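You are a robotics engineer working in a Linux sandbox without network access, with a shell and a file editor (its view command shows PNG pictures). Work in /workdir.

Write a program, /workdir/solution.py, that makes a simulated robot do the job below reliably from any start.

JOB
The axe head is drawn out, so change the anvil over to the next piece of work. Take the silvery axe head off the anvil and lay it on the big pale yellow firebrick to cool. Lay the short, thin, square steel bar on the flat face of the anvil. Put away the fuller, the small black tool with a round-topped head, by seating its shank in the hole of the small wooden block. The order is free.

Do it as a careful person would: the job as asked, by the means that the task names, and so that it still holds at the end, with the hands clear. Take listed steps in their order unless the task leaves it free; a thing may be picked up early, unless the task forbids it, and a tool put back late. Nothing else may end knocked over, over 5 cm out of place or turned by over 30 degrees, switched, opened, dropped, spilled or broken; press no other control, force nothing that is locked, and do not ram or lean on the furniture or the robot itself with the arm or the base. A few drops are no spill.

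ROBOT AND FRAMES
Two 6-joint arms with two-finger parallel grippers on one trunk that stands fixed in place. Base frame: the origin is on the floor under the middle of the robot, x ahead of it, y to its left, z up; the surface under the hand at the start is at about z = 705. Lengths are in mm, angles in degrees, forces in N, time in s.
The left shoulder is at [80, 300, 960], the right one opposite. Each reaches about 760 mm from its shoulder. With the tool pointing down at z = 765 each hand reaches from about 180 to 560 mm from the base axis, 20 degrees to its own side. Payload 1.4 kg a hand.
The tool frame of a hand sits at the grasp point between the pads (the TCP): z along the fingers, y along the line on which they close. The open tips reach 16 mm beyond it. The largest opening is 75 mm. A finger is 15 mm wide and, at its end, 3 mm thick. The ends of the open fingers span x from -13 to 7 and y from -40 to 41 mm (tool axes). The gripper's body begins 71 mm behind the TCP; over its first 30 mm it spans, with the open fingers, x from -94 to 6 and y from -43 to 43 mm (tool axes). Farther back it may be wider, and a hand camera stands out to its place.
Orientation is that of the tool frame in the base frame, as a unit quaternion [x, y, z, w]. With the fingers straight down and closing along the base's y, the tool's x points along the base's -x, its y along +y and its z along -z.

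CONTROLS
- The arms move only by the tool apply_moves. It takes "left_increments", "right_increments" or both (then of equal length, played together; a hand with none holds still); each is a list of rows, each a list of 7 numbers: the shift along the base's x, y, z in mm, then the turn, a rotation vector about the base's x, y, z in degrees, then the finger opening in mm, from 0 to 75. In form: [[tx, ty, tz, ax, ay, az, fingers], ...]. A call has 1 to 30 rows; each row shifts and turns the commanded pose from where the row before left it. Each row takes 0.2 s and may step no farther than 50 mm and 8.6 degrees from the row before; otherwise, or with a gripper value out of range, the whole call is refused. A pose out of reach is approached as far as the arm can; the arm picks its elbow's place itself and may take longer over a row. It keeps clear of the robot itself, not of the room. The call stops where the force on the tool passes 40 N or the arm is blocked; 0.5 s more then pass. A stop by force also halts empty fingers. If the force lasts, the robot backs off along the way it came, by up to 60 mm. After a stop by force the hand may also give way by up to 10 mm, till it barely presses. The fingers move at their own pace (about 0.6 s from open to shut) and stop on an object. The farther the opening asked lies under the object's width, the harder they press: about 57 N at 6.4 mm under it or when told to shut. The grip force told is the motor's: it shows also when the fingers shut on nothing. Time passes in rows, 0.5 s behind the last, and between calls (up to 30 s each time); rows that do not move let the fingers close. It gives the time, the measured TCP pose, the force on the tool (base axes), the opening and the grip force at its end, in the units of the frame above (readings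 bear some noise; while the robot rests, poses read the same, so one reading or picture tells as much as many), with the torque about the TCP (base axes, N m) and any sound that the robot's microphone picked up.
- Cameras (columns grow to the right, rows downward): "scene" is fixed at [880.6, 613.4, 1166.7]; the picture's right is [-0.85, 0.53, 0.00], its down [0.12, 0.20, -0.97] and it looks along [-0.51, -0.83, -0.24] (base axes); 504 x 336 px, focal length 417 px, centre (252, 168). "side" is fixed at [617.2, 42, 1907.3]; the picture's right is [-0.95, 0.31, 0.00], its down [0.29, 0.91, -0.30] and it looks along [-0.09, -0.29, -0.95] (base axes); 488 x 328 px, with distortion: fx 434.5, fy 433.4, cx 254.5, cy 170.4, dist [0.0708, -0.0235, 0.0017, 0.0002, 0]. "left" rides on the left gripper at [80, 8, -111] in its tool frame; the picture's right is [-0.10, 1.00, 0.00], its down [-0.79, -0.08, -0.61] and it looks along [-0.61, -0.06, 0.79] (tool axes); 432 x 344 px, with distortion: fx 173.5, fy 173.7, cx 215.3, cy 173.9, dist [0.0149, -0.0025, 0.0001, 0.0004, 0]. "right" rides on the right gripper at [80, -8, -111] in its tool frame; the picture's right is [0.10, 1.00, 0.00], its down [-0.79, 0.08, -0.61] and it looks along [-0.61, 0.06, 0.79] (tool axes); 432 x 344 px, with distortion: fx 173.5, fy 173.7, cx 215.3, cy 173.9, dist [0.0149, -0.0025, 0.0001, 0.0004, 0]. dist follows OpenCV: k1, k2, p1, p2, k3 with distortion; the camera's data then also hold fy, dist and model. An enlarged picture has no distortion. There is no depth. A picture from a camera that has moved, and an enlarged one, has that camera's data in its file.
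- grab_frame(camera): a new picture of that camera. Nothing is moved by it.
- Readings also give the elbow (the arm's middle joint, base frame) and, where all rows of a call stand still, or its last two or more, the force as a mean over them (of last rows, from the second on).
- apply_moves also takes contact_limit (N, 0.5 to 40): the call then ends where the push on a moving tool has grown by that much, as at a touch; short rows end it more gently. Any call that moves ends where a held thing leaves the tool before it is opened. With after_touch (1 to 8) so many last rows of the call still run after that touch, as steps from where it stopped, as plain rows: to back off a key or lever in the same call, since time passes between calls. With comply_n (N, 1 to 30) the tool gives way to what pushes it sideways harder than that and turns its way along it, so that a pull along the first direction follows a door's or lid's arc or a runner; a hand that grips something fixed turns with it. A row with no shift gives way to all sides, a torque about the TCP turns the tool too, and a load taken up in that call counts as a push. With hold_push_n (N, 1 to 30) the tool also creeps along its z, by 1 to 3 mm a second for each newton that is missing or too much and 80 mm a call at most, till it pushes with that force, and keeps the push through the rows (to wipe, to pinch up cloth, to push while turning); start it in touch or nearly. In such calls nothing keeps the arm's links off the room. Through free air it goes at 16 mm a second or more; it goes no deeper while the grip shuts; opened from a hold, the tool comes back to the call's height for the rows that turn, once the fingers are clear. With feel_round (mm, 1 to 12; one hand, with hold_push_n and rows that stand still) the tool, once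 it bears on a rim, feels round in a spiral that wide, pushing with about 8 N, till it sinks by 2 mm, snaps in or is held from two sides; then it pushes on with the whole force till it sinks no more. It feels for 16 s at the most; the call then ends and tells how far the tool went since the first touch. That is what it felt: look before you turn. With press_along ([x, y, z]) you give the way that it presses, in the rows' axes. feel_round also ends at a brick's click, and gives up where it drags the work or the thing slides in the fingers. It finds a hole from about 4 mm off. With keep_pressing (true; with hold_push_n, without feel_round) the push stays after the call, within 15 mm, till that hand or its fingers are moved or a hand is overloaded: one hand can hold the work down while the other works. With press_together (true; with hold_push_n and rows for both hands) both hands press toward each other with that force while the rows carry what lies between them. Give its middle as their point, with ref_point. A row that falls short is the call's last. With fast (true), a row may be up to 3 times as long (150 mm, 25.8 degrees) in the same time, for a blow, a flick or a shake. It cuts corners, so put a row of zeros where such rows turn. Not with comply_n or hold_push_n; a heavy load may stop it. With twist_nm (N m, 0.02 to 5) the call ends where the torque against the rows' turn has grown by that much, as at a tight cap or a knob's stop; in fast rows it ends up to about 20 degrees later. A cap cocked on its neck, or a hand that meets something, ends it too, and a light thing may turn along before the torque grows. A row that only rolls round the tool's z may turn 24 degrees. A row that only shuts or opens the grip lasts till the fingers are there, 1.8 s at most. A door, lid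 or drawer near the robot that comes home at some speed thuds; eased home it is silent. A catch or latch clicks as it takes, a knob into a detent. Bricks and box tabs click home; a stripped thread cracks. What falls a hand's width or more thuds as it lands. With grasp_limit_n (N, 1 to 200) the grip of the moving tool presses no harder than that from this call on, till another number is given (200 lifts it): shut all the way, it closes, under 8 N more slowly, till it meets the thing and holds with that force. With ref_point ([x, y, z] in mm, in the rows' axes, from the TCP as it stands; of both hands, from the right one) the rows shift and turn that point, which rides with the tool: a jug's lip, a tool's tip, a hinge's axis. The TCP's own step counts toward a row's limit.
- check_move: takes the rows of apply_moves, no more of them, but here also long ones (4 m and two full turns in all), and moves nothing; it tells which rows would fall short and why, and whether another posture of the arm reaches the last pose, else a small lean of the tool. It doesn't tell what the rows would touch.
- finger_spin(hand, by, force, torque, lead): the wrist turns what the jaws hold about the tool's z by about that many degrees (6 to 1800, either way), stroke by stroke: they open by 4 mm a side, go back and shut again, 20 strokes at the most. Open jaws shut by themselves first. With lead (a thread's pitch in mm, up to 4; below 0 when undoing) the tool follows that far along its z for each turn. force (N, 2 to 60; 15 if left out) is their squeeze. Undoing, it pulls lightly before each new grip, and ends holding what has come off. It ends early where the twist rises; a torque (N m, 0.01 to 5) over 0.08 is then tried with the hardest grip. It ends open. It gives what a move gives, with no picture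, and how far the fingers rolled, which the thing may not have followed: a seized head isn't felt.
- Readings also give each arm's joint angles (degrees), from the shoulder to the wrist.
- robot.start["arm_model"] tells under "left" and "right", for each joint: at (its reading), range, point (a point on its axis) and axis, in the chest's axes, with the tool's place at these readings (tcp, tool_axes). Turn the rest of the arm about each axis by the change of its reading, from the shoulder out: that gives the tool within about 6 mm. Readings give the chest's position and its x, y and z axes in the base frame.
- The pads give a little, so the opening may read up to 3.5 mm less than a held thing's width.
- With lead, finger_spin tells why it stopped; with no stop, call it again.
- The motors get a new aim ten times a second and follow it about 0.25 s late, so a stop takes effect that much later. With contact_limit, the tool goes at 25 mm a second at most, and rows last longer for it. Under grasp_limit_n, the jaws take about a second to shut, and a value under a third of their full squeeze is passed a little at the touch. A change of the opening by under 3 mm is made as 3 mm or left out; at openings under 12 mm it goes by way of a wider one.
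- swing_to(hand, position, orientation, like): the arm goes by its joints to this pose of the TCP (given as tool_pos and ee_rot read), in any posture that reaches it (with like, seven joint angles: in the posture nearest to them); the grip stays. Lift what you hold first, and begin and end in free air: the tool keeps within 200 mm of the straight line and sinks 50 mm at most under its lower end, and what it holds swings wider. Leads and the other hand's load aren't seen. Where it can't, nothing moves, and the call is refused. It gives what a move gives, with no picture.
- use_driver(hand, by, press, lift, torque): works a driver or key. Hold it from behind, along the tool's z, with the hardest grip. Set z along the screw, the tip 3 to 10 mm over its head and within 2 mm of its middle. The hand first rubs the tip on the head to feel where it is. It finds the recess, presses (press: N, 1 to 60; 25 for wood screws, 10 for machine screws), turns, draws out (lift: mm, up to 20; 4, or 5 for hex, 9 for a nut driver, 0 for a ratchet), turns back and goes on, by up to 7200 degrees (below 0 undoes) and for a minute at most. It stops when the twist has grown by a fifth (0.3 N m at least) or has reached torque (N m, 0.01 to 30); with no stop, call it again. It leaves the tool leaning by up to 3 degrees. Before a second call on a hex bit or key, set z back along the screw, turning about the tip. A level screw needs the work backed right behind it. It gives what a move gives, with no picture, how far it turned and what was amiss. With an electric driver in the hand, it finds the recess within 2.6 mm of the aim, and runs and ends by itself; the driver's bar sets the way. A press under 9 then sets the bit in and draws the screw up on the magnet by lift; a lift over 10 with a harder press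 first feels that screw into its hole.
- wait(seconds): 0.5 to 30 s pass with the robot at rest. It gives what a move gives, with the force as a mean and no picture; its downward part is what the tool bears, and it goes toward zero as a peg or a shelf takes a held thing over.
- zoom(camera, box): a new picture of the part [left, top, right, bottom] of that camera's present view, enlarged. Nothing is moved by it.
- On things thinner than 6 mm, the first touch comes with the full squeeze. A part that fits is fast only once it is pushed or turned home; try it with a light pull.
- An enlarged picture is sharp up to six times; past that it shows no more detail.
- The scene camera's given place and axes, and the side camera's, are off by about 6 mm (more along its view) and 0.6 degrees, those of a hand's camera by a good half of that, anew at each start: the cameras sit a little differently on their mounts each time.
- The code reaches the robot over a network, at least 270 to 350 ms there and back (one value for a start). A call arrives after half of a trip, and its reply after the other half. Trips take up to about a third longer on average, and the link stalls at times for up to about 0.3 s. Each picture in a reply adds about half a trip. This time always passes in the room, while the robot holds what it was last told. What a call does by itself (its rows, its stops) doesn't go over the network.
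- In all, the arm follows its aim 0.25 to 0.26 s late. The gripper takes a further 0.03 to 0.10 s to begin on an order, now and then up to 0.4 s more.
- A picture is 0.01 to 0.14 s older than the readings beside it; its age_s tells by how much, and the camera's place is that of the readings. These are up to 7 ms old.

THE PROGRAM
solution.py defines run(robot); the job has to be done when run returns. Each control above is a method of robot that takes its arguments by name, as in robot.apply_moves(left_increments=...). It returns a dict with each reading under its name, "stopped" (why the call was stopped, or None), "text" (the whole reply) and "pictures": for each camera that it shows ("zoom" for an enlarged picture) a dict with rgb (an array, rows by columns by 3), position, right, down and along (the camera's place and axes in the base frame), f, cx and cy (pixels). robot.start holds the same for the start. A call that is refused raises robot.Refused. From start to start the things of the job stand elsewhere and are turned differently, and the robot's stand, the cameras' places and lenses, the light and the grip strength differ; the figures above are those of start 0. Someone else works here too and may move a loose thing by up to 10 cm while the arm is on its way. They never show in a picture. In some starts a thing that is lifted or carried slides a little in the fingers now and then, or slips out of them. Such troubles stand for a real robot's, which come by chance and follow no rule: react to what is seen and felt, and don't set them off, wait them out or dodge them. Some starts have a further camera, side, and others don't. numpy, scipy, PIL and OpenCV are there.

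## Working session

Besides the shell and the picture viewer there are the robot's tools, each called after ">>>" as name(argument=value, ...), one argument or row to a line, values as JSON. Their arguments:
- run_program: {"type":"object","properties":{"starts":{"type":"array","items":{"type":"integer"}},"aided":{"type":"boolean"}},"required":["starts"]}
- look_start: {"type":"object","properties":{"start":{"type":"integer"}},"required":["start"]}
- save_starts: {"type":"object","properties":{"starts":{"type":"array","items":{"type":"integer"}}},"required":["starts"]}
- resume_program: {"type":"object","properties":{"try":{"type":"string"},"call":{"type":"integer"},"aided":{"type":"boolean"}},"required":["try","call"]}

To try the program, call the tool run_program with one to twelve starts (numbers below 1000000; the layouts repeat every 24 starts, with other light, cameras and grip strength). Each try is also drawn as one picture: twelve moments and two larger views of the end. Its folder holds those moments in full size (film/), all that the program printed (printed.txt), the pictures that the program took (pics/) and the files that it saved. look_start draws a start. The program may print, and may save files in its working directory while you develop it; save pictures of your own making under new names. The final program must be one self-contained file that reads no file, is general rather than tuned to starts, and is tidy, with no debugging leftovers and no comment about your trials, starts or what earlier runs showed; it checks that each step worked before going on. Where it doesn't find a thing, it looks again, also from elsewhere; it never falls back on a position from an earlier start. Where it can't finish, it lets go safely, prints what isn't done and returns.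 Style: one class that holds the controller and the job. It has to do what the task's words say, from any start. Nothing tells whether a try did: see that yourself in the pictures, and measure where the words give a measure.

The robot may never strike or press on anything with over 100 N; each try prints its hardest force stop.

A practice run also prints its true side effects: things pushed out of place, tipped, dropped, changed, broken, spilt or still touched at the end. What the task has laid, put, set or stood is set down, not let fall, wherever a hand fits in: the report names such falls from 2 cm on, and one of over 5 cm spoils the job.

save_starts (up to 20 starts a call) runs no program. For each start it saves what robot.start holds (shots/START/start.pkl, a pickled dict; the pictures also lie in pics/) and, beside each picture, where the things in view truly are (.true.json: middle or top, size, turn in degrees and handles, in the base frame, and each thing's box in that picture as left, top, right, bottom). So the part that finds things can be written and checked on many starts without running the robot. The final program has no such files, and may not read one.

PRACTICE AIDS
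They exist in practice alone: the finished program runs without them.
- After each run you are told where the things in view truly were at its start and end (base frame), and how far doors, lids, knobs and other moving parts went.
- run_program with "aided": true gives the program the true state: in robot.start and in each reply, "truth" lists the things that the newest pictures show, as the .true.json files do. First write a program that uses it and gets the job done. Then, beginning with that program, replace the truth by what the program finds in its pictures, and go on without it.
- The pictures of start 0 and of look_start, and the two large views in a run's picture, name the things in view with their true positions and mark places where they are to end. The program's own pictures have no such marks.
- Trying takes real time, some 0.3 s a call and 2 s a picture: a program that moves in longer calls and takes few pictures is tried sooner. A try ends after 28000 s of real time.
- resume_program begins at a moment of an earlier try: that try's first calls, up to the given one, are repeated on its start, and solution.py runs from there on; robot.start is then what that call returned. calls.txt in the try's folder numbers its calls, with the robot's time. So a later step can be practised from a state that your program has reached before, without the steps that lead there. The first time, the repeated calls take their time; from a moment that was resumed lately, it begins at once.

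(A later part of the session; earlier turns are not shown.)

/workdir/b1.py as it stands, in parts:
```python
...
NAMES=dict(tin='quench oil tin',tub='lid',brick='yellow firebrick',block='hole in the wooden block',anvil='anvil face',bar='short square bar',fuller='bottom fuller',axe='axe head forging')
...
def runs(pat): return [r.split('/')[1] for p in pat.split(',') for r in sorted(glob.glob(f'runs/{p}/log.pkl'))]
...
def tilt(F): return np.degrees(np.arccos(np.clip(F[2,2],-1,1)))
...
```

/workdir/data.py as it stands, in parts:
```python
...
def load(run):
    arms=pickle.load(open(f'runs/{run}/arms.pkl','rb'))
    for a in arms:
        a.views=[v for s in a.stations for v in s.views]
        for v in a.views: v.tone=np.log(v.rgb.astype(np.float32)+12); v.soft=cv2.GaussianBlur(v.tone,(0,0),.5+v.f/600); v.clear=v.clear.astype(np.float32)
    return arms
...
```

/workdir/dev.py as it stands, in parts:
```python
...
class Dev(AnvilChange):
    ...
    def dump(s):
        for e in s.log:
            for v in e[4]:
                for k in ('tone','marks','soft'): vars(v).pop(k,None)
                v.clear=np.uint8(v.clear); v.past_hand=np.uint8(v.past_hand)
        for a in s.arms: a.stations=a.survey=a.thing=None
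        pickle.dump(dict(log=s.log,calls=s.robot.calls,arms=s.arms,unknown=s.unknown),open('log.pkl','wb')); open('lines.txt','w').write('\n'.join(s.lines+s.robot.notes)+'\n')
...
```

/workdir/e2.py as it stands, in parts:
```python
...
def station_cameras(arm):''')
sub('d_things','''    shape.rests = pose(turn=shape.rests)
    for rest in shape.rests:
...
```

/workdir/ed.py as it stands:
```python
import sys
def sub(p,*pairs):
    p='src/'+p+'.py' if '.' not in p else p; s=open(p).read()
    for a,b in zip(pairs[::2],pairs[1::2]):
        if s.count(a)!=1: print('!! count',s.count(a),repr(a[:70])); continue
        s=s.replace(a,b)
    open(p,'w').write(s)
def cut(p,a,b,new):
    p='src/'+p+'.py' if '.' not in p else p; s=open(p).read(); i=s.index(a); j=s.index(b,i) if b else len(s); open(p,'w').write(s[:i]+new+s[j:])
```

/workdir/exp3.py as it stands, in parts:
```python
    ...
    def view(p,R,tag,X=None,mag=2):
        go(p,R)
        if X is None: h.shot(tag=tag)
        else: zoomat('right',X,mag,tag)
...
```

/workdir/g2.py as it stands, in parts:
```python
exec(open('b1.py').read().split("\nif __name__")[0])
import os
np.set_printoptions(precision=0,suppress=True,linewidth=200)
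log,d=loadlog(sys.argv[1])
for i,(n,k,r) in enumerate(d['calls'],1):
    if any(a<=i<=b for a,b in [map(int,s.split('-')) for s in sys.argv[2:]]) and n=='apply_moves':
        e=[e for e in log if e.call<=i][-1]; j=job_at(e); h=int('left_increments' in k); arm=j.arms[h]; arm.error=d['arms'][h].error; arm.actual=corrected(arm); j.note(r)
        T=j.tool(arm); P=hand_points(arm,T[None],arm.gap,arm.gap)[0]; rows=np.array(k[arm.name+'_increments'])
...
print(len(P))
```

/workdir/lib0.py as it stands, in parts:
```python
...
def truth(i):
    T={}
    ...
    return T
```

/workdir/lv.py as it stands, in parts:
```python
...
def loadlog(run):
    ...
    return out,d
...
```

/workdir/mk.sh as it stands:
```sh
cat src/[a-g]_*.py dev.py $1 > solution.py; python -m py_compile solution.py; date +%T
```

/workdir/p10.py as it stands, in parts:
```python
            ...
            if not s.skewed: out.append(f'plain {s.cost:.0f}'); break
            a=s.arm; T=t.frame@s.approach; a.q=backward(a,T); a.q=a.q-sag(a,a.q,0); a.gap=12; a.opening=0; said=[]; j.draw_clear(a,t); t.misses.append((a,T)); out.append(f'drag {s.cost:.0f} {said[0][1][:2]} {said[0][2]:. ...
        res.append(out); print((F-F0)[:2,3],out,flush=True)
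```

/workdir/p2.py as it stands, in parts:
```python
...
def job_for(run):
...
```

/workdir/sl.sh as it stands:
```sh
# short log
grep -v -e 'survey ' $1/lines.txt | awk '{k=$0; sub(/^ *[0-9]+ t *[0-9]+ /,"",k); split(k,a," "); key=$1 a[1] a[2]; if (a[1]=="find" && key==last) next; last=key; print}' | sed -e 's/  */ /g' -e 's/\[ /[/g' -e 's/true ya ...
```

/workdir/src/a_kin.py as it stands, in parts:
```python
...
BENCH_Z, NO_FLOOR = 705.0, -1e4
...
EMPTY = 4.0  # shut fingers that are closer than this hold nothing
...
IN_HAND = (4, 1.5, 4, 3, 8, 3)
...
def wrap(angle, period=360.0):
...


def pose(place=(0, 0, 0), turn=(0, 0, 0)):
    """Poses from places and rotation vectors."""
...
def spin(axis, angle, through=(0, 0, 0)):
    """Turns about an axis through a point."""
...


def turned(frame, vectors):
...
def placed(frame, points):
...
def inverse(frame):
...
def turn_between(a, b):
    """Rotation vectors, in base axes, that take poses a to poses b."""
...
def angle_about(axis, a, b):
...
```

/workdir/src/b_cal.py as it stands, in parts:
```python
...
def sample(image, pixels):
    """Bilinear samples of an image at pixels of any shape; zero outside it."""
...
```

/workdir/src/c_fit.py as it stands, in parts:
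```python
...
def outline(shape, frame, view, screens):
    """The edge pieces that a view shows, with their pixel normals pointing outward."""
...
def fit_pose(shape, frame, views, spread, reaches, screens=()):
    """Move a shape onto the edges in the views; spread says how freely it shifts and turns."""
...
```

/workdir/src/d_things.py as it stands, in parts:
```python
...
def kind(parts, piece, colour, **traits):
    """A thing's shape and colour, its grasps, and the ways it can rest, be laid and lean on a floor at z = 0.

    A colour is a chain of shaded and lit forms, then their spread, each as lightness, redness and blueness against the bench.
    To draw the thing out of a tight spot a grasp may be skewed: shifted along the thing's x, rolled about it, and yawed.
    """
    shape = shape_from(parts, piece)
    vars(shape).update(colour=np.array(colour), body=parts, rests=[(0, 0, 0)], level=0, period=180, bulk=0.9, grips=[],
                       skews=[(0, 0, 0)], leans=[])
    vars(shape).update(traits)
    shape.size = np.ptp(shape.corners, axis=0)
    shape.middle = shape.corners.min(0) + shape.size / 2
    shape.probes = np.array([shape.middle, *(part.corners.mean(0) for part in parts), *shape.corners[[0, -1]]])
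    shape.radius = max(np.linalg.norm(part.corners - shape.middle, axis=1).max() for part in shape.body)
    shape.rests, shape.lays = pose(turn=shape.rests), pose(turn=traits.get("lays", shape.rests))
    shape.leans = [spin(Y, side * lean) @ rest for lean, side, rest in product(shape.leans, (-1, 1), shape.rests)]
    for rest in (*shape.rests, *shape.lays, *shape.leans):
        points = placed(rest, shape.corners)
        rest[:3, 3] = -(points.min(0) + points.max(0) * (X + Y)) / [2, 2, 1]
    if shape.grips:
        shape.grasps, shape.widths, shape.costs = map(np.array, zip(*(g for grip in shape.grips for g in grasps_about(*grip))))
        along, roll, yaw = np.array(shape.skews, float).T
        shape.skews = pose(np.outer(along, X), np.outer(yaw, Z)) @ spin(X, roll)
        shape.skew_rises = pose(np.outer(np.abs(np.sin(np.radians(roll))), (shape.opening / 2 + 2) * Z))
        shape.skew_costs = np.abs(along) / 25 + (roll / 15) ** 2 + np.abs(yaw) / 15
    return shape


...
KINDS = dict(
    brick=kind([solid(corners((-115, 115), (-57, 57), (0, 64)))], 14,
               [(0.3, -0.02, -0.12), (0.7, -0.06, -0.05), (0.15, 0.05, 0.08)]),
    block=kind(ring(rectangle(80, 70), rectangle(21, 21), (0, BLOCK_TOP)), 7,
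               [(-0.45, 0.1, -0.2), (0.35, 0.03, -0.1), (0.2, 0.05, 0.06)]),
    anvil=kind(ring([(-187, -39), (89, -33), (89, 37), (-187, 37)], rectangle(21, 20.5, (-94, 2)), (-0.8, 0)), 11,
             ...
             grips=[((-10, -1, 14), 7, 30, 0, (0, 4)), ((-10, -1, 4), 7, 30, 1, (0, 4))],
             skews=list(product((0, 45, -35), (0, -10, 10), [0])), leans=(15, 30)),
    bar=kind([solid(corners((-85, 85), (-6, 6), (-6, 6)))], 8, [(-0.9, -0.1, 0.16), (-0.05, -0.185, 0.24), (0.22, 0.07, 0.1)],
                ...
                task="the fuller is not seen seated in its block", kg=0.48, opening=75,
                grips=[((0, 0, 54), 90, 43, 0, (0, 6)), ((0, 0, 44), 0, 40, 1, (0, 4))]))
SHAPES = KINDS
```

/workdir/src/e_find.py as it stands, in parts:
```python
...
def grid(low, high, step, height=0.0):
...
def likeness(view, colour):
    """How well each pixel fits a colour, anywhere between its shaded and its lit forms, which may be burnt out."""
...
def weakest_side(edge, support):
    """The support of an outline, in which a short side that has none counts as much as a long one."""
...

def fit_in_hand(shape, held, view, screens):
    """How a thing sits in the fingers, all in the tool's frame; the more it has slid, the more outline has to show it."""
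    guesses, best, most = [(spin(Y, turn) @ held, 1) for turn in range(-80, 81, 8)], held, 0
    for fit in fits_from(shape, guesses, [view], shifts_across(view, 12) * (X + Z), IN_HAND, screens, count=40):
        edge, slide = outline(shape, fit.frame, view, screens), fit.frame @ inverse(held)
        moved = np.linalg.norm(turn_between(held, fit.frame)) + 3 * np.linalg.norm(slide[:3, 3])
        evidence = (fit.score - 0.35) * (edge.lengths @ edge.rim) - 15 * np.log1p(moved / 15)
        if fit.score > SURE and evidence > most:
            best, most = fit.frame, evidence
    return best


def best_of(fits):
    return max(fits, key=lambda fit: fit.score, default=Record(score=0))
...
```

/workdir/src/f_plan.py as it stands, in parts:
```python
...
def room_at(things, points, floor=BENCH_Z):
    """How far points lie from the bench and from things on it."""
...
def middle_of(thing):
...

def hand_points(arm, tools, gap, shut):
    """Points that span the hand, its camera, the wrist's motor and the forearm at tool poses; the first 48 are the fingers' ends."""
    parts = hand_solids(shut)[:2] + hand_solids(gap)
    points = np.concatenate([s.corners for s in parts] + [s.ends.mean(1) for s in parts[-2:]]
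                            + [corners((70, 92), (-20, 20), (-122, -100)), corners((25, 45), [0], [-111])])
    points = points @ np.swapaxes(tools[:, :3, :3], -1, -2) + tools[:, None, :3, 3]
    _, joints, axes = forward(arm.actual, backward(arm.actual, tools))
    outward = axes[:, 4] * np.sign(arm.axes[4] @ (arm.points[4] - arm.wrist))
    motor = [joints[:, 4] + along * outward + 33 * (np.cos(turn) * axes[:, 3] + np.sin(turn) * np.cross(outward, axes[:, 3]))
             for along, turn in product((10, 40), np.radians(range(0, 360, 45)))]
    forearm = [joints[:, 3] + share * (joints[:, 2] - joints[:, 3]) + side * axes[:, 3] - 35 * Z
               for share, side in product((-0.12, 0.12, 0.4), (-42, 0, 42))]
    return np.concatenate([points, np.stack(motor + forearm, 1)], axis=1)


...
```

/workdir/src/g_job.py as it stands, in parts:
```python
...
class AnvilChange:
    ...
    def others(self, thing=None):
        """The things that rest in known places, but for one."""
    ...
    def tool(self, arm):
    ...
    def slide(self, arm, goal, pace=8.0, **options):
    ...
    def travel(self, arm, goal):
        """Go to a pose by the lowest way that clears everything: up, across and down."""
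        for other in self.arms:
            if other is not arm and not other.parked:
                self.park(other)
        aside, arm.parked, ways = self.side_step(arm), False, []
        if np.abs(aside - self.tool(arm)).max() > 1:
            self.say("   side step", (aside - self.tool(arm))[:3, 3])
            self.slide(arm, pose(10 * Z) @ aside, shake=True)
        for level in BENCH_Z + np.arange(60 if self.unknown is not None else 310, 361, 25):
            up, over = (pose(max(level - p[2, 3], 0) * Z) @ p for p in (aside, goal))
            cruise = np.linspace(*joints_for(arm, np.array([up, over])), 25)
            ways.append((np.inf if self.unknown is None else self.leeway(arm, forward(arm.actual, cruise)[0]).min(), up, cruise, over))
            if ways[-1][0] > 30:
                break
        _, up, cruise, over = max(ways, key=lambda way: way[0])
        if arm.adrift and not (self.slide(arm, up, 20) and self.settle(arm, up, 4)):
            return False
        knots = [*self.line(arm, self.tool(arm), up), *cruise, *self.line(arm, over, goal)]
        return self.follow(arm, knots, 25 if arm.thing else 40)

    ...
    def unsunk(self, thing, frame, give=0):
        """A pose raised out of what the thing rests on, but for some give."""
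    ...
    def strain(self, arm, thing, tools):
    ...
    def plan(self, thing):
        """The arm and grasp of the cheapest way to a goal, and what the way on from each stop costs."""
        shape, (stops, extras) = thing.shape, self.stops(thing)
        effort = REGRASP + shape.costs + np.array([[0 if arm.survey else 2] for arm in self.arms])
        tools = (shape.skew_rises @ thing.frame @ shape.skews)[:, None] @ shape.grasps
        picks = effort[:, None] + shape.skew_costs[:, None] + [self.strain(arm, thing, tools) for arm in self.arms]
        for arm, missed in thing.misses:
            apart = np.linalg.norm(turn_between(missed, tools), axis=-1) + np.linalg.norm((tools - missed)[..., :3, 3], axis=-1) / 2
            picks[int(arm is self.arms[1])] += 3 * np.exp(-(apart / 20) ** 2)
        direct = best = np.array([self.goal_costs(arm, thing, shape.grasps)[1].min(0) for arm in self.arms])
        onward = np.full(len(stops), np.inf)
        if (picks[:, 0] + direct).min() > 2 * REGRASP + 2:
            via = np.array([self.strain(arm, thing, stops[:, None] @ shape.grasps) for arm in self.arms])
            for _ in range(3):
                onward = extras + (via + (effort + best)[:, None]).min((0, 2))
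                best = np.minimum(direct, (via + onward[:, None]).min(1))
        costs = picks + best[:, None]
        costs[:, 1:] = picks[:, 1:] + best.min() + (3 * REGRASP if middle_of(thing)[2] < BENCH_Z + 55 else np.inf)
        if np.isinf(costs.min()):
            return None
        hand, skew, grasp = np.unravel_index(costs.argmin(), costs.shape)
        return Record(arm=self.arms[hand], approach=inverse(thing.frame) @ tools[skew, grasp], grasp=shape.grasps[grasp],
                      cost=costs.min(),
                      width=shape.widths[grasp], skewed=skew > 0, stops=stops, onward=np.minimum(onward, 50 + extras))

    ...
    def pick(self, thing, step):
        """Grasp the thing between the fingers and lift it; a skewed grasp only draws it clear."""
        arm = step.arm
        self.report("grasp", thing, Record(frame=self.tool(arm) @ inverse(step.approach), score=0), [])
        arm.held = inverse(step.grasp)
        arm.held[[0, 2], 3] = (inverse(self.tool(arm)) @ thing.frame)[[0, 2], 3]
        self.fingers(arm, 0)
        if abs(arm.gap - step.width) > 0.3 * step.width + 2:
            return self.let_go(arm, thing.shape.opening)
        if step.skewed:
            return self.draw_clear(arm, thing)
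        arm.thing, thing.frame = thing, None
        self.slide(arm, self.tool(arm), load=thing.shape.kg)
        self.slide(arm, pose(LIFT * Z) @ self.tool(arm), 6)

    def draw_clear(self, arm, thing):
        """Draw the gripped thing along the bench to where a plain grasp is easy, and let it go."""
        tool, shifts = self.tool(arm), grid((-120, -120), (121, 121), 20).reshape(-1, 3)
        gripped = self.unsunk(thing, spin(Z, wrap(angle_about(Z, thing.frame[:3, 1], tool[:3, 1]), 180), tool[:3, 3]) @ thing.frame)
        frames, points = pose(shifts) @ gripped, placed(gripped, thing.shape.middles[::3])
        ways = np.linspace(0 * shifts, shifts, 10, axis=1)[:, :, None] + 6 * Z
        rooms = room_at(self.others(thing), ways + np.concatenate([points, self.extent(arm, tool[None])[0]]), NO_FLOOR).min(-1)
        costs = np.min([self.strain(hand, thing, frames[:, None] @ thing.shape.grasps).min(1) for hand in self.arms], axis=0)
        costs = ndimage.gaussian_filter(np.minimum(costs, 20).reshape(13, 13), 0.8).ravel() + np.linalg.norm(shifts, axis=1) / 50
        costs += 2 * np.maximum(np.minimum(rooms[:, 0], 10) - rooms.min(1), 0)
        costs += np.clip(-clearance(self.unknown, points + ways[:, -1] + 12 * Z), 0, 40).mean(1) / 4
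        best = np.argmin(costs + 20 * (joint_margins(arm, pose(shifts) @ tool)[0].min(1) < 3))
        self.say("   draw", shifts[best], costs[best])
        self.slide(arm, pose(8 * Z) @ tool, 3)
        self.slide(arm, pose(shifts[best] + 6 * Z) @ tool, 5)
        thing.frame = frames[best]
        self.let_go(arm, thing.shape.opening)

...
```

View /workdir/runs/029_start42/film.png

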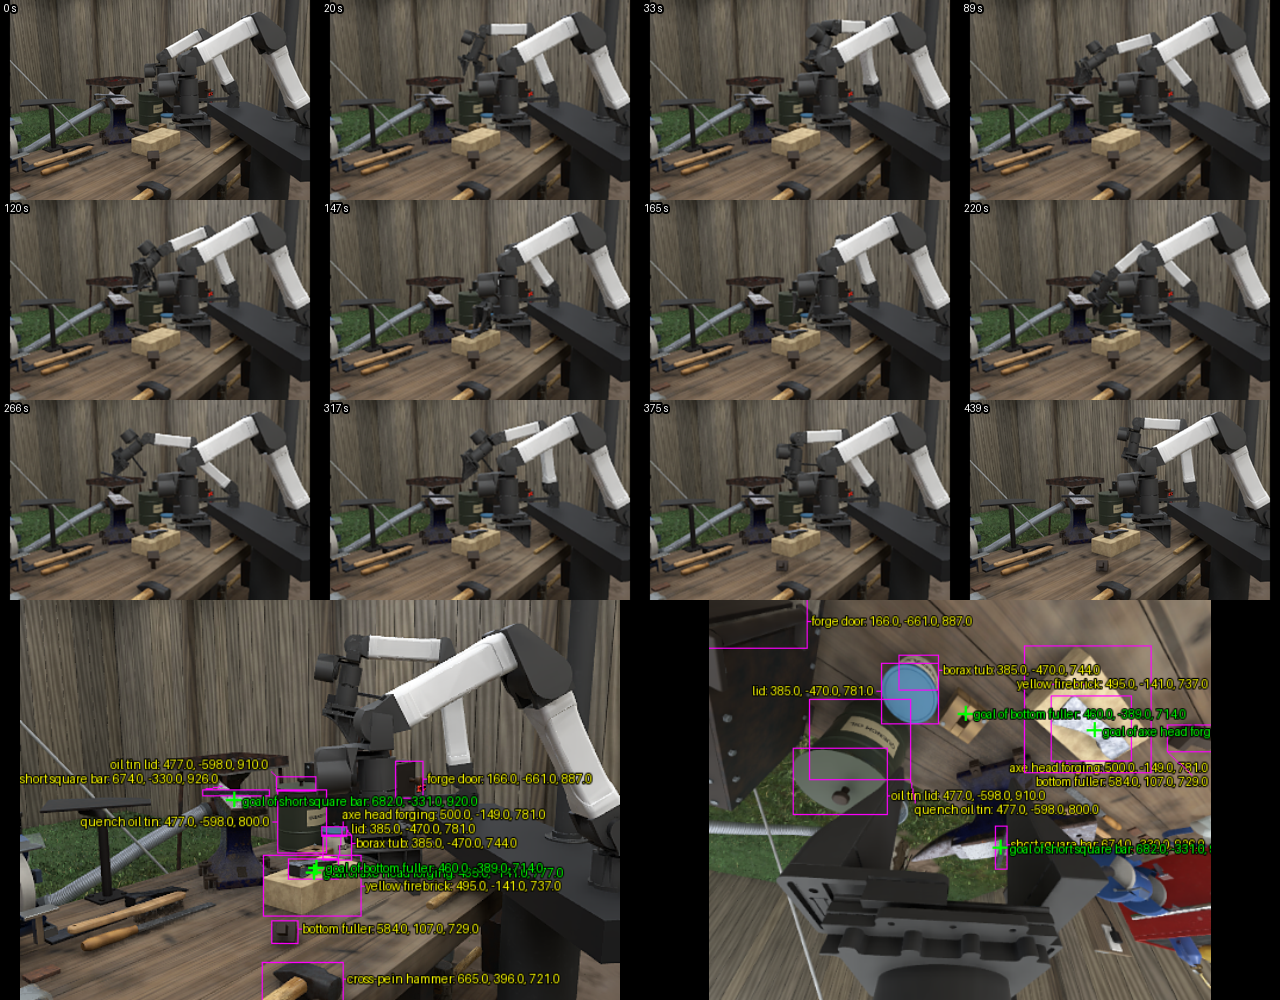

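```bash
cd /workdir && sh sl.sh runs/029_start44 140 | grep -v -e 'miss False' -e lag -e ' goal ' | awk '/^ ?57 t/{f=1} /^119 t/{exit} f'; python g2.py 029_start42 91-92; ls *.py | tr '\n' ' '
```

```text
 57 t 214 find bar [581.9 -520.3 706.8] y 136 t 0 s 0.81 err [1.9 2.7 -4.2] T -45 t 0
 57 t 214 plan right bar [581.9 -520.3 722. ] y 136 t 150 s 9.65 ch [-0. -0. -0.] [0. 0. -0.]
 61 t 233 rec bar [583.7 -521.4 708.5] y 136 t 0 s 0.51 err [3.7 1.6 -2.5] T -45 t 0
 arrive [5.1 -2.2 1.2]
 65 t 247 rec bar [584.4 -520.7 708.5] y 136 t 0 s 0.45 err [4.4 2.3 -2.5] T -45 t 0
 67 t 254 grasp bar [590.1 -525.1 710.6] y 135 t 2 s 0.00 gaps [23.8, 75.0]
 71 t 262 held bar [577.5 -517.1 733.2] y 135 t 1 s 0.00 err [1.5 5.9 -1.8] T -45 t 1 ch [4. 0.1 -2.1] [0.2 -0.4 0.2]
 side step [0. -15. 0.]
 miss True [0.1 -0.8 6.7 -0.2 -0.5 0.1]
 STOP 72 'stopped in row 5 (right hand): the held thing left the tool; the commanded pose is now the'
107 t 388 find bar [632.3 -438.3 917.5] y 101 t 0 s 0.28 err [55.3 85.7 206.5] T -45 t 0
115 t 404 find bar [614. -414.5 920.6] y 101 t 0 s 0.29 err [37. 109.5 209.6] T -45 t 0
91 15 q [ 49.  54.  66.  24. 122.  37.] tool [496.  89. 836.] z [ 71.   1. -70.] sum [ 115.   28. -147.   11.  -24.  -47.] F [ 1. -0.  1.] [] 
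92 20 q [ 49.  55.  66.  24. 122.  37.] tool [495.  87. 827.] z [ 71.  -0. -70.] sum [ 0. -0. -0. -0. -0.  0.] F [ 0. -1.  0.] [] 
155
b1.py c1.py c2.py d1.py d2.py d3.py d4.py d5.py data.py dev.py e1.py e2.py e3.py ed.py errmodel.py exp1.py exp2.py exp3.py exp4.py exp5.py f1.py final_v1.py g1.py g2.py g3.py geo.py h1.py h10.py h11.py h12.py h2.py h3.py h4.py h5.py h6.py h7.py h8.py h9.py harness.py k1.py k2.py k3.py k4.py kin.py ld.py lib0.py lv.py m1.py m2.py m3.py m4.py m5.py m6.py mkfinal.py mont.py p1.py p10.py p2.py p3.py p4.py p5.py p6.py p7.py p8.py p9.py probe.py pv.py r1.py sfm.py solution.py t1.py t2.py t_cal.py v1.py v2.py v3.py 
```

```bash
cd /workdir && sed -n 71,120p runs/029_start44/calls.txt | tr '\n' ';'; ls runs/029_start44/pics | grep png | tr '\n' ' '; python g2.py 029_start44 68-82; grep -n "^11[59] t" runs/029_start44/lines.txt | cut -c1-150
```

```text
71 262.2 s zoom;72 265.4 s apply_moves;73 267.3 s wait;74 274.4 s apply_moves;75 275.7 s apply_moves;76 280.8 s apply_moves;77 285.7 s apply_moves;78 290.6 s apply_moves;79 297.5 s apply_moves;80 304.4 s apply_moves;81 305.6 s apply_moves;82 307.2 s apply_moves;83 309.3 s apply_moves;84 314.2 s apply_moves;85 318.2 s apply_moves;86 318.6 s zoom;87 321.7 s apply_moves;88 322.1 s zoom;89 342.7 s apply_moves;90 343.9 s apply_moves;91 344.2 s grab_frame;92 347.1 s apply_moves;93 347.5 s grab_frame;94 351.8 s apply_moves;95 352.2 s grab_frame;96 358.0 s apply_moves;97 358.3 s grab_frame;98 363.0 s apply_moves;99 363.4 s grab_frame;100 366.8 s apply_moves;101 367.2 s grab_frame;102 370.2 s apply_moves;103 370.6 s grab_frame;104 384.3 s apply_moves;105 384.6 s zoom;106 387.9 s apply_moves;107 388.2 s zoom;108 396.4 s apply_moves;109 396.7 s zoom;110 398.3 s wait;111 398.8 s zoom;112 400.4 s wait;113 400.8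 s zoom;114 403.9 s apply_moves;115 404.3 s zoom;116 414.0 s apply_moves;117 414.4 s zoom;118 417.4 s apply_moves;119 417.7 s zoom;120 428.5 s apply_moves;000_left.png 000_right.png 000_scene.png 000_side.png 003_right.png 005_right.png 008_right.png 011_right.png 013_right.png 016_right.png 019_right.png 022_zoom.png 024_zoom.png 029_zoom.png 034_zoom.png 039_zoom.png 042_zoom.png 046_zoom.png 047_zoom.png 064_zoom.png 067_zoom.png 069_zoom.png 071_zoom.png 074_zoom.png 076_zoom.png 081_zoom.png 086_zoom.png 093_zoom.png 111_zoom.png 113_zoom.png 117_right.png 119_right.png 121_right.png 123_right.png 126_right.png 128_right.png 130_right.png 133_zoom.png 135_zoom.png 137_zoom.png 139_zoom.png 141_zoom.png 143_zoom.png 146_zoom.png 148_zoom.png 151_zoom.png 155_zoom.png 161_zoom.png 165_zoom.png 176_zoom.png 178_zoom.png 181_zoom.png 183_zoom.png 186_zoom.png 190_zoom.png 194_zoom.png 199_zoom.png 200_zoom.png 203_zoom.png 206_zoom.png 217_zoom.png 219_zoom.png 222_zoom.png 224_zoom.png 226_zoom.png 228_zoom.png 231_zoom.png 233_zoom.png 235_zoom.png 237_zoom.png 68 4 q [-20.  65.  67.  17. 106.  21.] tool [ 588. -525.  720.] z [ 37. -37. -85.] sum [0. 0. 0. 0. 0. 0.] F [-3.  0.  2.] [('block', 9, 125), ('anvil', 18, 13)] 
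69 7 q [-20.  65.  66.  17. 106.  21.] tool [ 589. -526.  721.] z [ 37. -37. -85.] sum [13. -8. 20. -2. -3. -1.] F [-2. -0. -1.] [('block', 10, 125), ('anvil', 17, 105)] 
70 13 q [-20.  62.  66.  21. 106.  21.] tool [ 586. -525.  746.] z [ 35. -37. -86.] sum [-0. -0. 36. -0. -0. -0.] F [-0.  0. -5.] [('anvil', 10, 83)] 
72 23 q [-22.  61.  64.  22. 106.  20.] tool [ 592. -540.  764.] z [ 38. -39. -84.] sum [ -3. -14.  -1.   0.   1.  -0.] F [ 0.  0. -0.] [('anvil', 15, 105)]  the held thing left the tool; the commanded pose is now the
74 30 q [-22.  53.  37.  56. 106.  20.] tool [ 586. -539.  954.] z [ 40. -39. -83.] sum [ -7.   0. 200.  -1.  -2.   0.] F [-7.  3. -6.] [] 
75 2 q [-22.  52.  37.  56. 106.  20.] tool [ 586. -539.  955.] z [ 40. -39. -83.] sum [-0.  0.  0. -0. -0.  0.] F [-2.  1. -2.] [] 
76 21 q [-22.  51.  37.  56. 106.  19.] tool [ 586. -541.  970.] z [ 42. -40. -82.] sum [ 0. -0.  0.  0. -0. -0.] F [-1.  1. -0.] [] 
77 20 q [-22.  51.  39.  55. 106.  20.] tool [ 585. -540.  956.] z [ 40. -39. -83.] sum [-0.  1. -6.  0.  0. -0.] F [-3.  1. -1.] [] 
78 20 q [-22.  51.  38.  55. 106.  20.] tool [ 585. -540.  960.] z [ 41. -39. -82.] sum [ 0.  0.  6. -0. -0. -0.] F [ 0. -1. -2.] [] 
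79 30 q [ 23.  38.  60.  56. 112.  37.] tool [ 539. -143.  963.] z [ 48. -15. -86.] sum [-39. 406.   4.   3.   2.  27.] F [9. 4. 3.] [] 
80 30 q [ 53.  35.  96.  26. 117.  49.] tool [365.  29. 822.] z [ 50.   1. -87.] sum [-173.  175. -154.   -0.    1.   19.] F [0. 0. 1.] [] 
81 2 q [ 53.  35.  96.  26. 117.  49.] tool [365.  29. 822.] z [ 50.   1. -87.] sum [-0. -0. -0.  0. -0.  0.] F [0. 0. 1.] [] 
82 3 q [ 53.  35.  96.  26. 117.  49.] tool [365.  28. 821.] z [ 50.   1. -86.] sum [ 1.  2.  9.  1. -1. -0.] F [ 2.  2. -0.] [] 
155
48:115 t 404 find       bar    [ 614.  -414.5  920.6] yaw 101 tilt 0 s 0.29  err [ 37.  109.5 209.6] true yaw -45 tilt 0
49:115 t 404 find       bar    [ 606.4 -271.2  922. ] yaw 34 tilt 0 s 0.29  err [ 29.4 252.8 211. ] true yaw -45 tilt 0
50:119 t 417 find       bar    [ 578.3 -521.   706. ] yaw 136 tilt 0 s 0.73  err [ 1.3  3.  -5. ] true yaw -45 tilt 0
51:119 t 417 find       bar    [ 574.2 -517.8  718. ] yaw 136 tilt 4 s 0.35  err [-2.8  6.2  7. ] true yaw -45 tilt 0
52:119 t 417 plan right bar    [ 578.3 -521.   722. ] yaw 136 tilt 150 s 8.70 ch [-0.  0. -0.] [0. 0. 0.]
```

```bash
cd /workdir && python - <<'E'
from ed import *
sub('g_job','''            self.slide(arm, pose(10 * Z) @ aside, shake=True)
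''','''            self.slide(arm, pose(10 * Z) @ aside, shake=True)
        if arm.thing and arm.gap < EMPTY:
            return False
''')
E
cat > q1.py <<'E'
# collect in-hand sequences
exec(open('b1.py').read().split("\nif __name__")[0])
seqs=[]
for r in runs('02[2-9]_*,03*'):
    try: log,d=loadlog(r)
    except Exception as x: print(r,x); continue
    cur=None
    for e in log:
        if e.what.startswith('plan'): arm=d['arms'][int('left' in e.what)]; cur=None
        if e.what=='grasp': cur=[]; seqs.append((r,e.name,cur))
        if e.what=='held' and cur is not None:
            v=e.views[0]; tool=v.pose@inverse(v.mount@pose(arm.error[12:15],arm.error[15:])); back=inverse(tool)
            w=Record(rgb=v.rgb,f=v.f,centre=v.centre,pose=back@v.pose,clear=np.uint8(v.past_hand),bench=v.bench)
            cur.append(Record(call=e.call,view=w,tool=tool,held=back@e.frame,screens=[(t.name,back@t.frame) for t in e.others],truth=e.truth.get(NAMES[e.name])))
seqs=[s for s in seqs if len(s[2])>1]; pickle.dump(seqs,open('/tmp/seqs.pkl','wb')); print(len(seqs),sum(len(s[2]) for s in seqs),[(n,sum(len(s[2]) for s in seqs if s[1]==n)) for n in ('axe','bar','fuller')])
E
python q1.py
```

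```text
43 139 [('axe', 28), ('bar', 30), ('fuller', 81)]
```

```bash
cd /workdir && cat > q2.py <<'E'
exec(open('b1.py').read().split("\nif __name__")[0])
np.set_printoptions(precision=1,suppress=True,linewidth=200)
seqs=pickle.load(open('/tmp/seqs.pkl','rb'))
def bordered(shape, frame, view, screens):
    edge = outline(shape, frame, view, screens)
    across = edge.normals * np.maximum(1.0 * edge.scale, 1.5)[:, None]
    step = ((sample(view.soft, edge.pixels - across) - sample(view.soft, edge.pixels + across)) ** 2).sum(-1)
    return weakest_side(edge, step / (step + 0.06 ** 2) * np.sqrt(sample(likeness(view, shape.colour), edge.pixels - 1.5*across)))
for r,name,seq in seqs:
    if name not in sys.argv[1:]: continue
    sh=KINDS[name]; print(r,name); held=None
    for s in seq:
        v=s.view; v.tone=np.log(v.rgb.astype(np.float32)+12); v.soft=cv2.GaussianBlur(v.tone,(0,0),.5+v.f/600); v.clear=np.float32(v.clear)
        scr=[Record(shape=KINDS[n],frame=f) for n,f in s.screens]
        if held is None: held=s.held; print('  first',s.call,round(bordered(sh,held,v,scr),2)); continue
        kept=fit_pose(sh,held,[v],np.array(IN_HAND)/2,(1.5,1),scr); best=fit_in_hand(sh,held,v,scr)
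        b=[bordered(sh,f,v,scr) for f in (held,kept,best)]
        ch=lambda f: f"{(f-held)[:3,3]} {turn_between(held,f)[1]:.1f} dt {tilt(s.tool@f)-s.truth['tilt']:.1f}"
        keep=b[1]>0.9*b[2]
        if np.linalg.norm((kept-best)[:3,3])>1.5 or abs(turn_between(kept,best)[1])>2.5: print('  ',s.call,np.round(np.array(b)*100),'kept',ch(kept),'| best',ch(best),'KEEP' if keep else 'BEST')
        held=kept if keep else best
E
export OMP_NUM_THREADS=1 OPENBLAS_NUM_THREADS=1; (python q2.py fuller > /tmp/a.txt 2>&1 & python q2.py axe bar > /tmp/b.txt 2>&1; wait); cat /tmp/a.txt; cat /tmp/b.txt | paste -sd' ' | sed 's/ 02/\n02/g' | cut -c1-330
```

```text
026_start20 fuller
  first 101 0.88
   115 [93. 93. 94.] kept [ 0.4  0.1 -0.1] -0.3 dt -0.6 | best [-0.6  0.1  1. ] -1.2 dt 0.3 KEEP
   119 [92. 92. 93.] kept [0.1 0.3 0.1] 0.1 dt -0.8 | best [-0.7  0.4  1.6] -0.3 dt -0.4 KEEP
   124 [77. 95. 95.] kept [-0.4 -0.3  1. ] -2.2 dt -0.7 | best [-2.  -0.2  4.1] -3.0 dt 0.0 KEEP
   133 [58. 64. 92.] kept [ 0.4 -0.2  0.8] 2.1 dt -4.0 | best [-1.  -0.2  4. ] -2.7 dt 0.8 BEST
   138 [93. 94. 88.] kept [ 0.4 -0.1  0.5] 0.5 dt -0.5 | best [ 4.6 -0.4  0.2] 6.1 dt 5.1 KEEP
026_start21 fuller
  first 243 0.92
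   248 [87. 83. 90.] kept [ 0.2  0.3 -0.9] -0.8 dt -0.2 | best [-0.3  0.2  0.8] -0.0 dt -1.1 KEEP
026_start22 fuller
  first 107 0.98
   120 [92. 92. 82.] kept [ 0.5 -0.2 -0.6] -0.1 dt 0.2 | best [ 4.  -0.1 -1.8] 4.0 dt 4.2 KEEP
026_start23 fuller
  first 101 0.96
   110 [94. 96. 96.] kept [ 0.  -0.2 -0.1] -0.1 dt -0.6 | best [-0.8 -0.3  2.5] 0.6 dt -0.3 KEEP
   112 [90. 95. 86.] kept [-0.6  0.3 -0.6] 0.2 dt 0.0 | best [ 5.  -0.  -2.7] 7.6 dt 5.7 KEEP
026_start24 fuller
  first 119 0.94
026_start25 fuller
  first 108 0.92
   114 [53. 61. 81.] kept [ 1.3 -0.1 -0. ] 1.1 dt -4.6 | best [ 0.1 -0.1  3.4] -3.9 dt -0.4 BEST
   123 [89. 94. 94.] kept [-0.1  0.5  0. ] -0.0 dt -0.6 | best [-1.1  0.7  1.3] -0.6 dt -0.7 KEEP
029_start41 fuller
  first 150 0.86
   166 [84. 85. 82.] kept [ 0.7 -0.4 -0.1] 0.1 dt -0.1 | best [-1.5 -0.4  1.5] -2.0 dt 0.5 KEEP
   168 [74. 84. 84.] kept [ 0.5  0.6 -0.2] -0.0 dt -0.3 | best [-0.9  0.9  1.2] -1.2 dt -1.4 KEEP
   171 [86. 87. 86.] kept [-0.3  0.1  0.1] 0.2 dt 0.2 | best [-2.6  0.2  2.4] -1.5 dt -0.5 KEEP
029_start43 fuller
  first 111 0.94
   117 [42. 70. 92.] kept [ 1.9 -0.  -1. ] -0.9 dt -4.6 | best [ 0.1 -0.1  4.4] -3.6 dt -1.7 BEST
   120 [83. 81. 89.] kept [ 0.3 -0.2 -0.6] 0.7 dt -1.8 | best [ 1.1 -0.3 -3.9] -0.3 dt -1.2 KEEP
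   126 [83. 83. 85.] kept [-0.1 -0.  -0.4] 0.0 dt 1.3 | best [ 2.4 -0.6 -6.9] -0.4 dt 0.3 KEEP
029_start44 fuller
  first 160 0.82
   171 [90. 89. 87.] kept [ 0.3  0.3 -0.7] -0.3 dt -0.6 | best [-0.4  0.5  1. ] -0.3 dt -0.5 KEEP
029_start45 fuller
  first 160 0.8
   181 [91. 91. 92.] kept [-0.2  0.3 -0.2] -0.3 dt 0.3 | best [-1.4  0.3  2.1] -0.4 dt 0.4 KEEP
   185 [92. 92. 85.] kept [ 0.6 -0.3 -0. ] 0.3 dt -0.0 | best [ 2.5 -0.3 -0.7] 2.5 dt 2.2 KEEP
   195 [91. 93. 93.] kept [-0.5  0.1 -0.5] 0.4 dt 0.6 | best [-1.9  0.1  1.2] -0.5 dt 0.6 KEEP
   200 [91. 92. 86.] kept [ 0.   0.5 -0.2] 0.2 dt -0.1 | best [ 2.2  0.6 -1.8] 2.1 dt 1.8 KEEP
   224 [91. 93. 81.] kept [ 0.6 -0.2 -0.1] 0.3 dt 0.1 | best [ 4.9 -0.3 -2.7] 4.5 dt 4.4 KEEP
   234 [94. 95. 94.] kept [-0.1 -0.2  0.2] -0.6 dt 1.2 | best [ 0.9 -0.2 -1.4] -0.4 dt 1.0 KEEP
   248 [92. 93. 91.] kept [ 0.2  0.4 -0.6] 0.2 dt -0.2 | best [ 1.6  0.4 -1.3] 1.7 dt 1.2 KEEP
   250 [93. 93. 88.] kept [ 0.6  0.1 -0.1] 0.1 dt -0.5 | best [ 2.6  0.1 -1.3] 2.1 dt 1.6 KEEP
029_start46 fuller
  first 105 0.97
   113 [96. 96. 95.] kept [0.2 0.2 0.3] 0.2 dt -0.7 | best [-1.4  0.6  1.2] -1.7 dt 0.6 KEEP
   115 [98. 98. 88.] kept [ 0.2  0.2 -0.4] 0.0 dt -0.2 | best [ 1.9  0.3 -0.4] 2.6 dt 2.4 KEEP
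029_start47 fuller
  first 149 0.94
   152 [45. 76. 95.] kept [-0.1  0.4  0.9] -2.6 dt 5.5 | best [0.6 0.4 5.7] 2.8 dt 0.0 BEST
029_start47 fuller
  first 176 0.77
   181 [95. 94. 94.] kept [-0.3 -0.1  0.7] 1.5 dt -0.8 | best [ 3.9 -0.4 -4.6] 5.1 dt 2.8 KEEP
   188 [50. 51. 94.] kept [-0.7 -0.3 -0.5] -0.8 dt -0.3 | best [ 3.8 -0.2  2.2] 0.9 dt 1.4 BEST
   193 [91. 90. 92.] kept [-0.3 -0.1 -0.6] -2.1 dt 2.0 | best [-3.1 -0.1  0.3] -6.6 dt 0.6 KEEP
   197 [89. 93. 94.] kept [-0.9  0.4 -0.4] -1.6 dt 1.5 | best [-3.5  0.6  1.7] -4.5 dt -1.4 KEEP
029_start49 fuller
  first 133 0.7
   145 [72. 72. 82.] kept [ 0.5 -0.2 -0.6] -0.1 dt 0.1 | best [ 3.7 -0.2 -1.8] 4.0 dt 4.1 BEST
   148 [74. 77. 77.] kept [-0.2 -0.3  0.3] -0.9 dt -2.8 | best [-4.4 -0.2  2.5] -6.0 dt 2.3 KEEP
   153 [81. 80. 82.] kept [-0.4  0.1 -0.5] 0.5 dt 3.5 | best [-1.5  0.2  0.8] -0.5 dt 2.6 KEEP
022_start18 bar   first 53 0.84    56 [77. 77. 89.] kept [0.7 0.1 0. ] 0.0 dt 2.4 | best [-1.4  0.2 -2.4] -3.9 dt 6.3 BEST
026_start20 axe   first 29 0.6    33 [69. 71. 76.] kept [-0.8  0.1 -1.2] -0.5 dt -1.1 | best [-8.9  0.4 -0.6] -7.1 dt 5.4 KEEP
026_start20 bar   first 71 0.97    74 [94. 94. 94.] kept [-1.   0.1 -0.1] -0.0 dt -0.5 | best [2.6 0.3 2.4] 4.6 dt -5.1 KEEP
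026_start21 axe   first 30 0.85
026_start21 bar   first 212 0.96
026_start22 axe   first 31 0.62    35 [65. 50. 82.] kept [-0.4  0.  -0.5] -0.8 dt 1.5 | best [ 1.9 -0.2  0.7] 0.9 dt 0.0 BEST
026_start22 bar   first 72 0.88    76 [79. 79. 78.] kept [ 0.1 -0.3 -0.5] 0.1 dt -10.0 | best [-1.5 -0.2 -2.1] -1.2 dt -8.6 KEEP
026_start23 axe   first 29 0.86
026_start23 bar   first 69 0.97    73 [93. 94. 88.] kept [0.2 0.1 0.4] 0.1 dt -0.0 | best [-0.4  0.2 -3.3] -8.1 dt 8.2 KEEP
026_start24 axe   first 37 0.4
026_start24 bar   first 86 0.94
026_start25 axe   first 33 0.74    38 [86. 75. 81.] kept [ 0.5  0.  -0.4] -0.1 dt -4.1 | best [-0.8  0.4 -1.3] 1.2 dt -5.2 KEEP
026_start25 bar   first 76 0.81    79 [97. 97. 77.] kept [-0.   0.1  1. ] -0.9 dt -0.5 | best [-2.6  0.5 -0.9] -5.1 dt 3.8 KEEP
029_start41 axe   first 30 0.84    34 [74. 74. 80.] kept [ 0.2  0.1 -0.6] 0.2 dt -0.1 | best [-2.5 -0.1  1.5] 1.0 dt -0.9 KEEP
029_start41 bar   first 119 0.97
029_start42 axe   first 29 0.71    33 [59. 54. 83.] kept [-0.7 -0.   0.1] -0.1 dt 0.9 | best [-4.7  0.  -0.5] -2.6 dt 3.4 BEST
029_start42 bar   first 68 0.9    73 [87. 86. 92.] kept [ 0.2 -0.   0.4] -0.9 dt 2.9 | best [ 1.6 -0.   3.4] 0.3 dt 1.6 KEEP
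029_start43 axe   first 36 0.5    40 [38. 41. 79.] kept [ 0.  -0.   0.2] 0.7 dt -9.7 | best [-1.2 -0.1  3.7] -7.6 dt -1.8 BEST
029_start43 bar   first 76 0.75    80 [83. 81. 81.] kept [ 0.4  0.1 -0.2] 0.3 dt 0.1 | best [ 1.8  0.7 -2.2] 0.3 dt 0.0 KEEP
029_start44 axe   first 31 0.47
029_start44 bar   first 131 0.82    134 [84. 97. 95.] kept [0.1 0.7 0. ] 1.0 dt 0.2 | best [ 6.1  1.4 -0.8] -1.6 dt 2.9 KEEP
029_start45 axe   first 36 0.96    40 [97. 93. 93.] kept [-0.2  0.  -0.3] -0.3 dt -0.7 | best [ 1.  -0.3 -3.2] -0.4 dt -0.6 KEEP
029_start45 bar   first 127 0.96    130 [97. 97. 98.] kept [ 0.1 -0.1  0.5] -0.3 dt -3.8 | best [-3.2 -0.6 -3.3] -4.2 dt 0.0 KEEP
029_start46 axe   first 29 0.7
029_start46 bar   first 72 0.51    76 [34. 46. 92.] kept [-0.4  0.7 -0.4] -0.3 dt 1.4 | best [-12.8   0.4  -4.3] 1.9 dt -0.8 BEST
029_start47 axe   first 29 0.58    33 [35. 33. 86.] kept [-0.1  0.   0.3] 0.2 dt -1.2 | best [ 1.1 -0.7 -7.1] 8.0 dt 3.6 BEST
029_start47 bar   first 69 0.82    73 [71. 80. 98.] kept [-1.   0.2  0.8] -1.0 dt -1.1 | best [10.9  1.6  7.4] 8.2 dt 4.6 BEST
029_start49 axe   first 36 0.85
029_start49 bar   first 76 0.83    79 [94. 82. 94.] kept [-0.1  0.1  0.8] -1.5 dt 1.7 | best [3.8 1.3 5.9] 5.2 dt -5.0 BEST
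```

```bash
cd /workdir && python - <<'E'
from ed import *
sub('e_find','''def fit_in_hand(shape, held, view, screens):
    """How a thing sits in the fingers, all in the tool's frame; the more it has slid, the more outline has to show it."""
''','''def bordered(shape, frame, view, screens):
    """How much of a shape's outline has the thing's colour inside and a step in tone, however faint, across it."""
    edge = outline(shape, frame, view, screens)
    across = edge.normals * np.maximum(edge.scale, 1.5)[:, None]
    step = ((sample(view.soft, edge.pixels - across) - sample(view.soft, edge.pixels + across)) ** 2).sum(-1)
    inside = sample(likeness(view, shape.colour), edge.pixels - 1.5 * across)
    return weakest_side(edge, step / (step + 0.06 ** 2) * np.sqrt(inside))


def fit_in_hand(shape, held, view, screens):
    """How a thing sits in the fingers, all in the tool's frame; the more it has slid, the more outline has to show it.

    While its old outline is still seen it has not slid, whatever stronger edges lie behind it.
    """
''','''            best, most = fit.frame, evidence
    return best
''','''            best, most = fit.frame, evidence
    if bordered(shape, held, view, screens) > 0.78 * bordered(shape, best, view, screens):
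        return fit_pose(shape, held, [view], np.array(IN_HAND) / 2, (1.5, 1), screens)
    return best
''')
sub('d_things','''    To draw the thing out of a tight spot a grasp may be skewed: shifted along the thing's x, rolled about it, and yawed.
''','''    To draw the thing out of a tight spot a grasp may be skewed: shifted square to its closing, rolled about that line, and yawed.
''','''        shape.skews = pose(np.outer(along, X), np.outer(yaw, Z)) @ spin(X, roll)
        shape.skew_rises = pose(np.outer(np.abs(np.sin(np.radians(roll))), (shape.opening / 2 + 2) * Z))
''','''        rise = np.abs(np.sin(np.radians(roll))) * (shape.opening / 2 + 2)
        shape.skews = pose(np.outer(along, X) + np.outer(rise, Z), np.outer(yaw, Z)) @ spin(X, roll)
''','product((0, 45, -35), (0, -10, 10), [0])','product((0, -40, 40), (0, -10, 10), (0, -20, 20))',
'''                grips=[((0, 0, 54), 90, 43, 0, (0, 6)), ((0, 0, 44), 0, 40, 1, (0, 4))]))''',
'''                grips=[((0, 0, 54), 90, 43, 0, (0, 6)), ((0, 0, 44), 0, 40, 1, (0, 4))],
                skews=list(product([0], (0, -14, 14), (0, -18, 18, -36, 36, -54, 54)))))''')
sub('f_plan','''def hand_points(''','''def skewed_grasps(thing):
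    """Tool poses for each skew and each grasp of a thing."""
    tools = thing.frame @ thing.shape.grasps
    level = pose(tools[:, :3, 3] * (X + Y) + middle_of(thing) * Z, np.outer(angle_about(Z, Y, tools[:, :3, 1]), Z))
    return level @ thing.shape.skews[:, None] @ inverse(level) @ tools


def hand_points(''')
sub('g_job','tools = (shape.skew_rises @ thing.frame @ shape.skews)[:, None] @ shape.grasps','tools = skewed_grasps(thing)',
'return self.draw_clear(arm, thing)','return self.draw_clear(thing, step)',
'def draw_clear(self, arm, thing):','def draw_clear(self, thing, step):',
'''        tool, shifts = self.tool(arm), grid((-120, -120), (121, 121), 20).reshape(-1, 3)
        gripped = self.unsunk(thing, spin(Z, wrap(angle_about(Z, thing.frame[:3, 1], tool[:3, 1]), 180), tool[:3, 3]) @ thing.frame)
''','''        arm, tool, shifts = step.arm, self.tool(step.arm), grid((-120, -120), (121, 121), 20).reshape(-1, 3)
        yaw = angle_about(Z, (thing.frame @ step.grasp)[:3, 1], tool[:3, 1])
        gripped = self.unsunk(thing, spin(Z, yaw, tool[:3, 3]) @ thing.frame)
''')
sub('p10.py','j.draw_clear(a,t)','j.draw_clear(t,s)')
E
cat > p11.py <<'E'
# moved / toppled fuller
exec(open('p2.py').read().split("\nif __name__")[0])
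np.set_printoptions(precision=0,suppress=True,linewidth=200)
rng=np.random.default_rng(int(sys.argv[1])); N=int(sys.argv[2])
for run in [RUNS[int(a)] for a in sys.argv[3:]]:
    j=job_for(run); j.axe.frame=j.brick.frame@pose(64*Z); j.bar.frame=j.anvil.frame@pose(6*Z,90*Z); t=j.fuller; F0=t.frame; n=0; sh=t.shape
    G=np.concatenate([sh.grasps]); print(run,F0[:3,3])
    while n<N:
        r=rng.uniform(40,125); p=F0[:3,3]*(X+Y)+705*Z+turned(spin(Z,rng.uniform(-100,100)),r*X); i=rng.choice([0,1,1,1,2,3,5]); yaw=rng.random()*360
        F=pose(p,yaw*Z)@sh.rests[i]
        if room_at(j.others(t),placed(F,sh.corners),NO_FLOOR).min()<3: continue
        n+=1; t.frame=F; T=skewed_grasps(t); c=np.array([j.strain(a,t,T) for a in j.arms]).min(-1)+sh.skew_costs
        k=np.unravel_index(c.argmin(),c.shape); sk=list(product([0], (0, -14, 14), (0, -18, 18, -36, 36, -54, 54)))
        print(p[:2],'rest',i,'yaw',round(yaw),'plain',c[:,0],'best',round(c.min(),1) if c.min()<99 else 'NONE',k[0],sk[k[1]],flush=True)
E
export OMP_NUM_THREADS=1 OPENBLAS_NUM_THREADS=1; (timeout 500 python p11.py 1 30 0 1 > /tmp/a.txt 2>&1 & timeout 500 python p11.py 2 60 4 > /tmp/b.txt 2>&1; wait); cat /tmp/a.txt /tmp/b.txt | grep -e 'inf inf' -e start -e Err -e line;  cat /tmp/a.txt /tmp/b.txt | wc -l
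```

```text
009_start1 [537.  85. 705.]
[638. 100.] rest 5 yaw 100 plain [inf inf] best 1.4 1 (0, 14, 0)
[625. 150.] rest 3 yaw 69 plain [inf inf] best 2.1 1 (0, -14, 0)
[588. -10.] rest 3 yaw 29 plain [inf inf] best 2.8 1 (0, -14, 0)
[576. 178.] rest 5 yaw 77 plain [inf inf] best 1.4 1 (0, 14, 0)
[583. 168.] rest 1 yaw 347 plain [inf inf] best 1.3 1 (0, 14, 0)
[590.  82.] rest 1 yaw 152 plain [inf inf] best 1.6 1 (0, -14, 0)
[573. 134.] rest 5 yaw 76 plain [inf inf] best 1.3 1 (0, 14, 0)
[595.  42.] rest 3 yaw 249 plain [inf inf] best 2.6 1 (0, 14, 18)
[588. 136.] rest 1 yaw 155 plain [inf inf] best 1.3 1 (0, -14, 0)
009_start2 [537.  14. 705.]
[601.  32.] rest 1 yaw 350 plain [inf inf] best 2.4 1 (0, 14, 18)
[599. -10.] rest 2 yaw 339 plain [inf inf] best 2.4 0 (0, -14, 0)
[608.   8.] rest 3 yaw 80 plain [inf inf] best 2.5 1 (0, 14, 18)
009_start14 [573.  49. 705.]
[637. 114.] rest 3 yaw 68 plain [inf inf] best 2.8 1 (0, -14, -18)
[641.  83.] rest 5 yaw 246 plain [inf inf] best 3.2 0 (0, -14, -18)
[691.  37.] rest 3 yaw 250 plain [inf inf] best 5.9 1 (0, 14, 54)
[675.   6.] rest 1 yaw 351 plain [inf inf] best 6.3 1 (0, 14, 54)
[627. 121.] rest 3 yaw 71 plain [inf inf] best 2.7 1 (0, -14, -18)
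[651.  46.] rest 3 yaw 223 plain [inf inf] best 1.9 0 (0, 0, -18)
[636.   3.] rest 1 yaw 140 plain [inf inf] best 3.5 0 (0, 0, -36)
[640. -14.] rest 1 yaw 327 plain [inf inf] best 4.5 0 (0, -14, -36)
[682.  67.] rest 2 yaw 146 plain [inf inf] best 3.9 1 (0, -14, -36)
[646. 107.] rest 1 yaw 321 plain [inf inf] best 2.3 1 (0, -14, 0)
[658. -40.] rest 1 yaw 152 plain [inf inf] best 6.4 0 (0, -14, -54)
[629.  82.] rest 1 yaw 343 plain [inf inf] best 3.0 1 (0, 14, 18)
[653. 136.] rest 2 yaw 318 plain [inf inf] best 1.4 1 (0, -14, 0)
[597.   6.] rest 1 yaw 299 plain [inf inf] best 2.7 0 (0, -14, 18)
[588. 150.] rest 5 yaw 257 plain [inf inf] best 1.3 1 (0, 14, 0)
[606.  77.] rest 1 yaw 175 plain [inf inf] best 1.5 1 (0, 14, 0)
[645. -41.] rest 1 yaw 169 plain [inf inf] best 4.4 1 (0, 14, 36)
[565. -13.] rest 2 yaw 321 plain [inf inf] best 2.4 0 (0, -14, 0)
[651. -47.] rest 3 yaw 157 plain [inf inf] best 4.2 1 (0, -14, -18)
123
```

```bash
cd /workdir && sh mk.sh
```

```text
12:31:16
```

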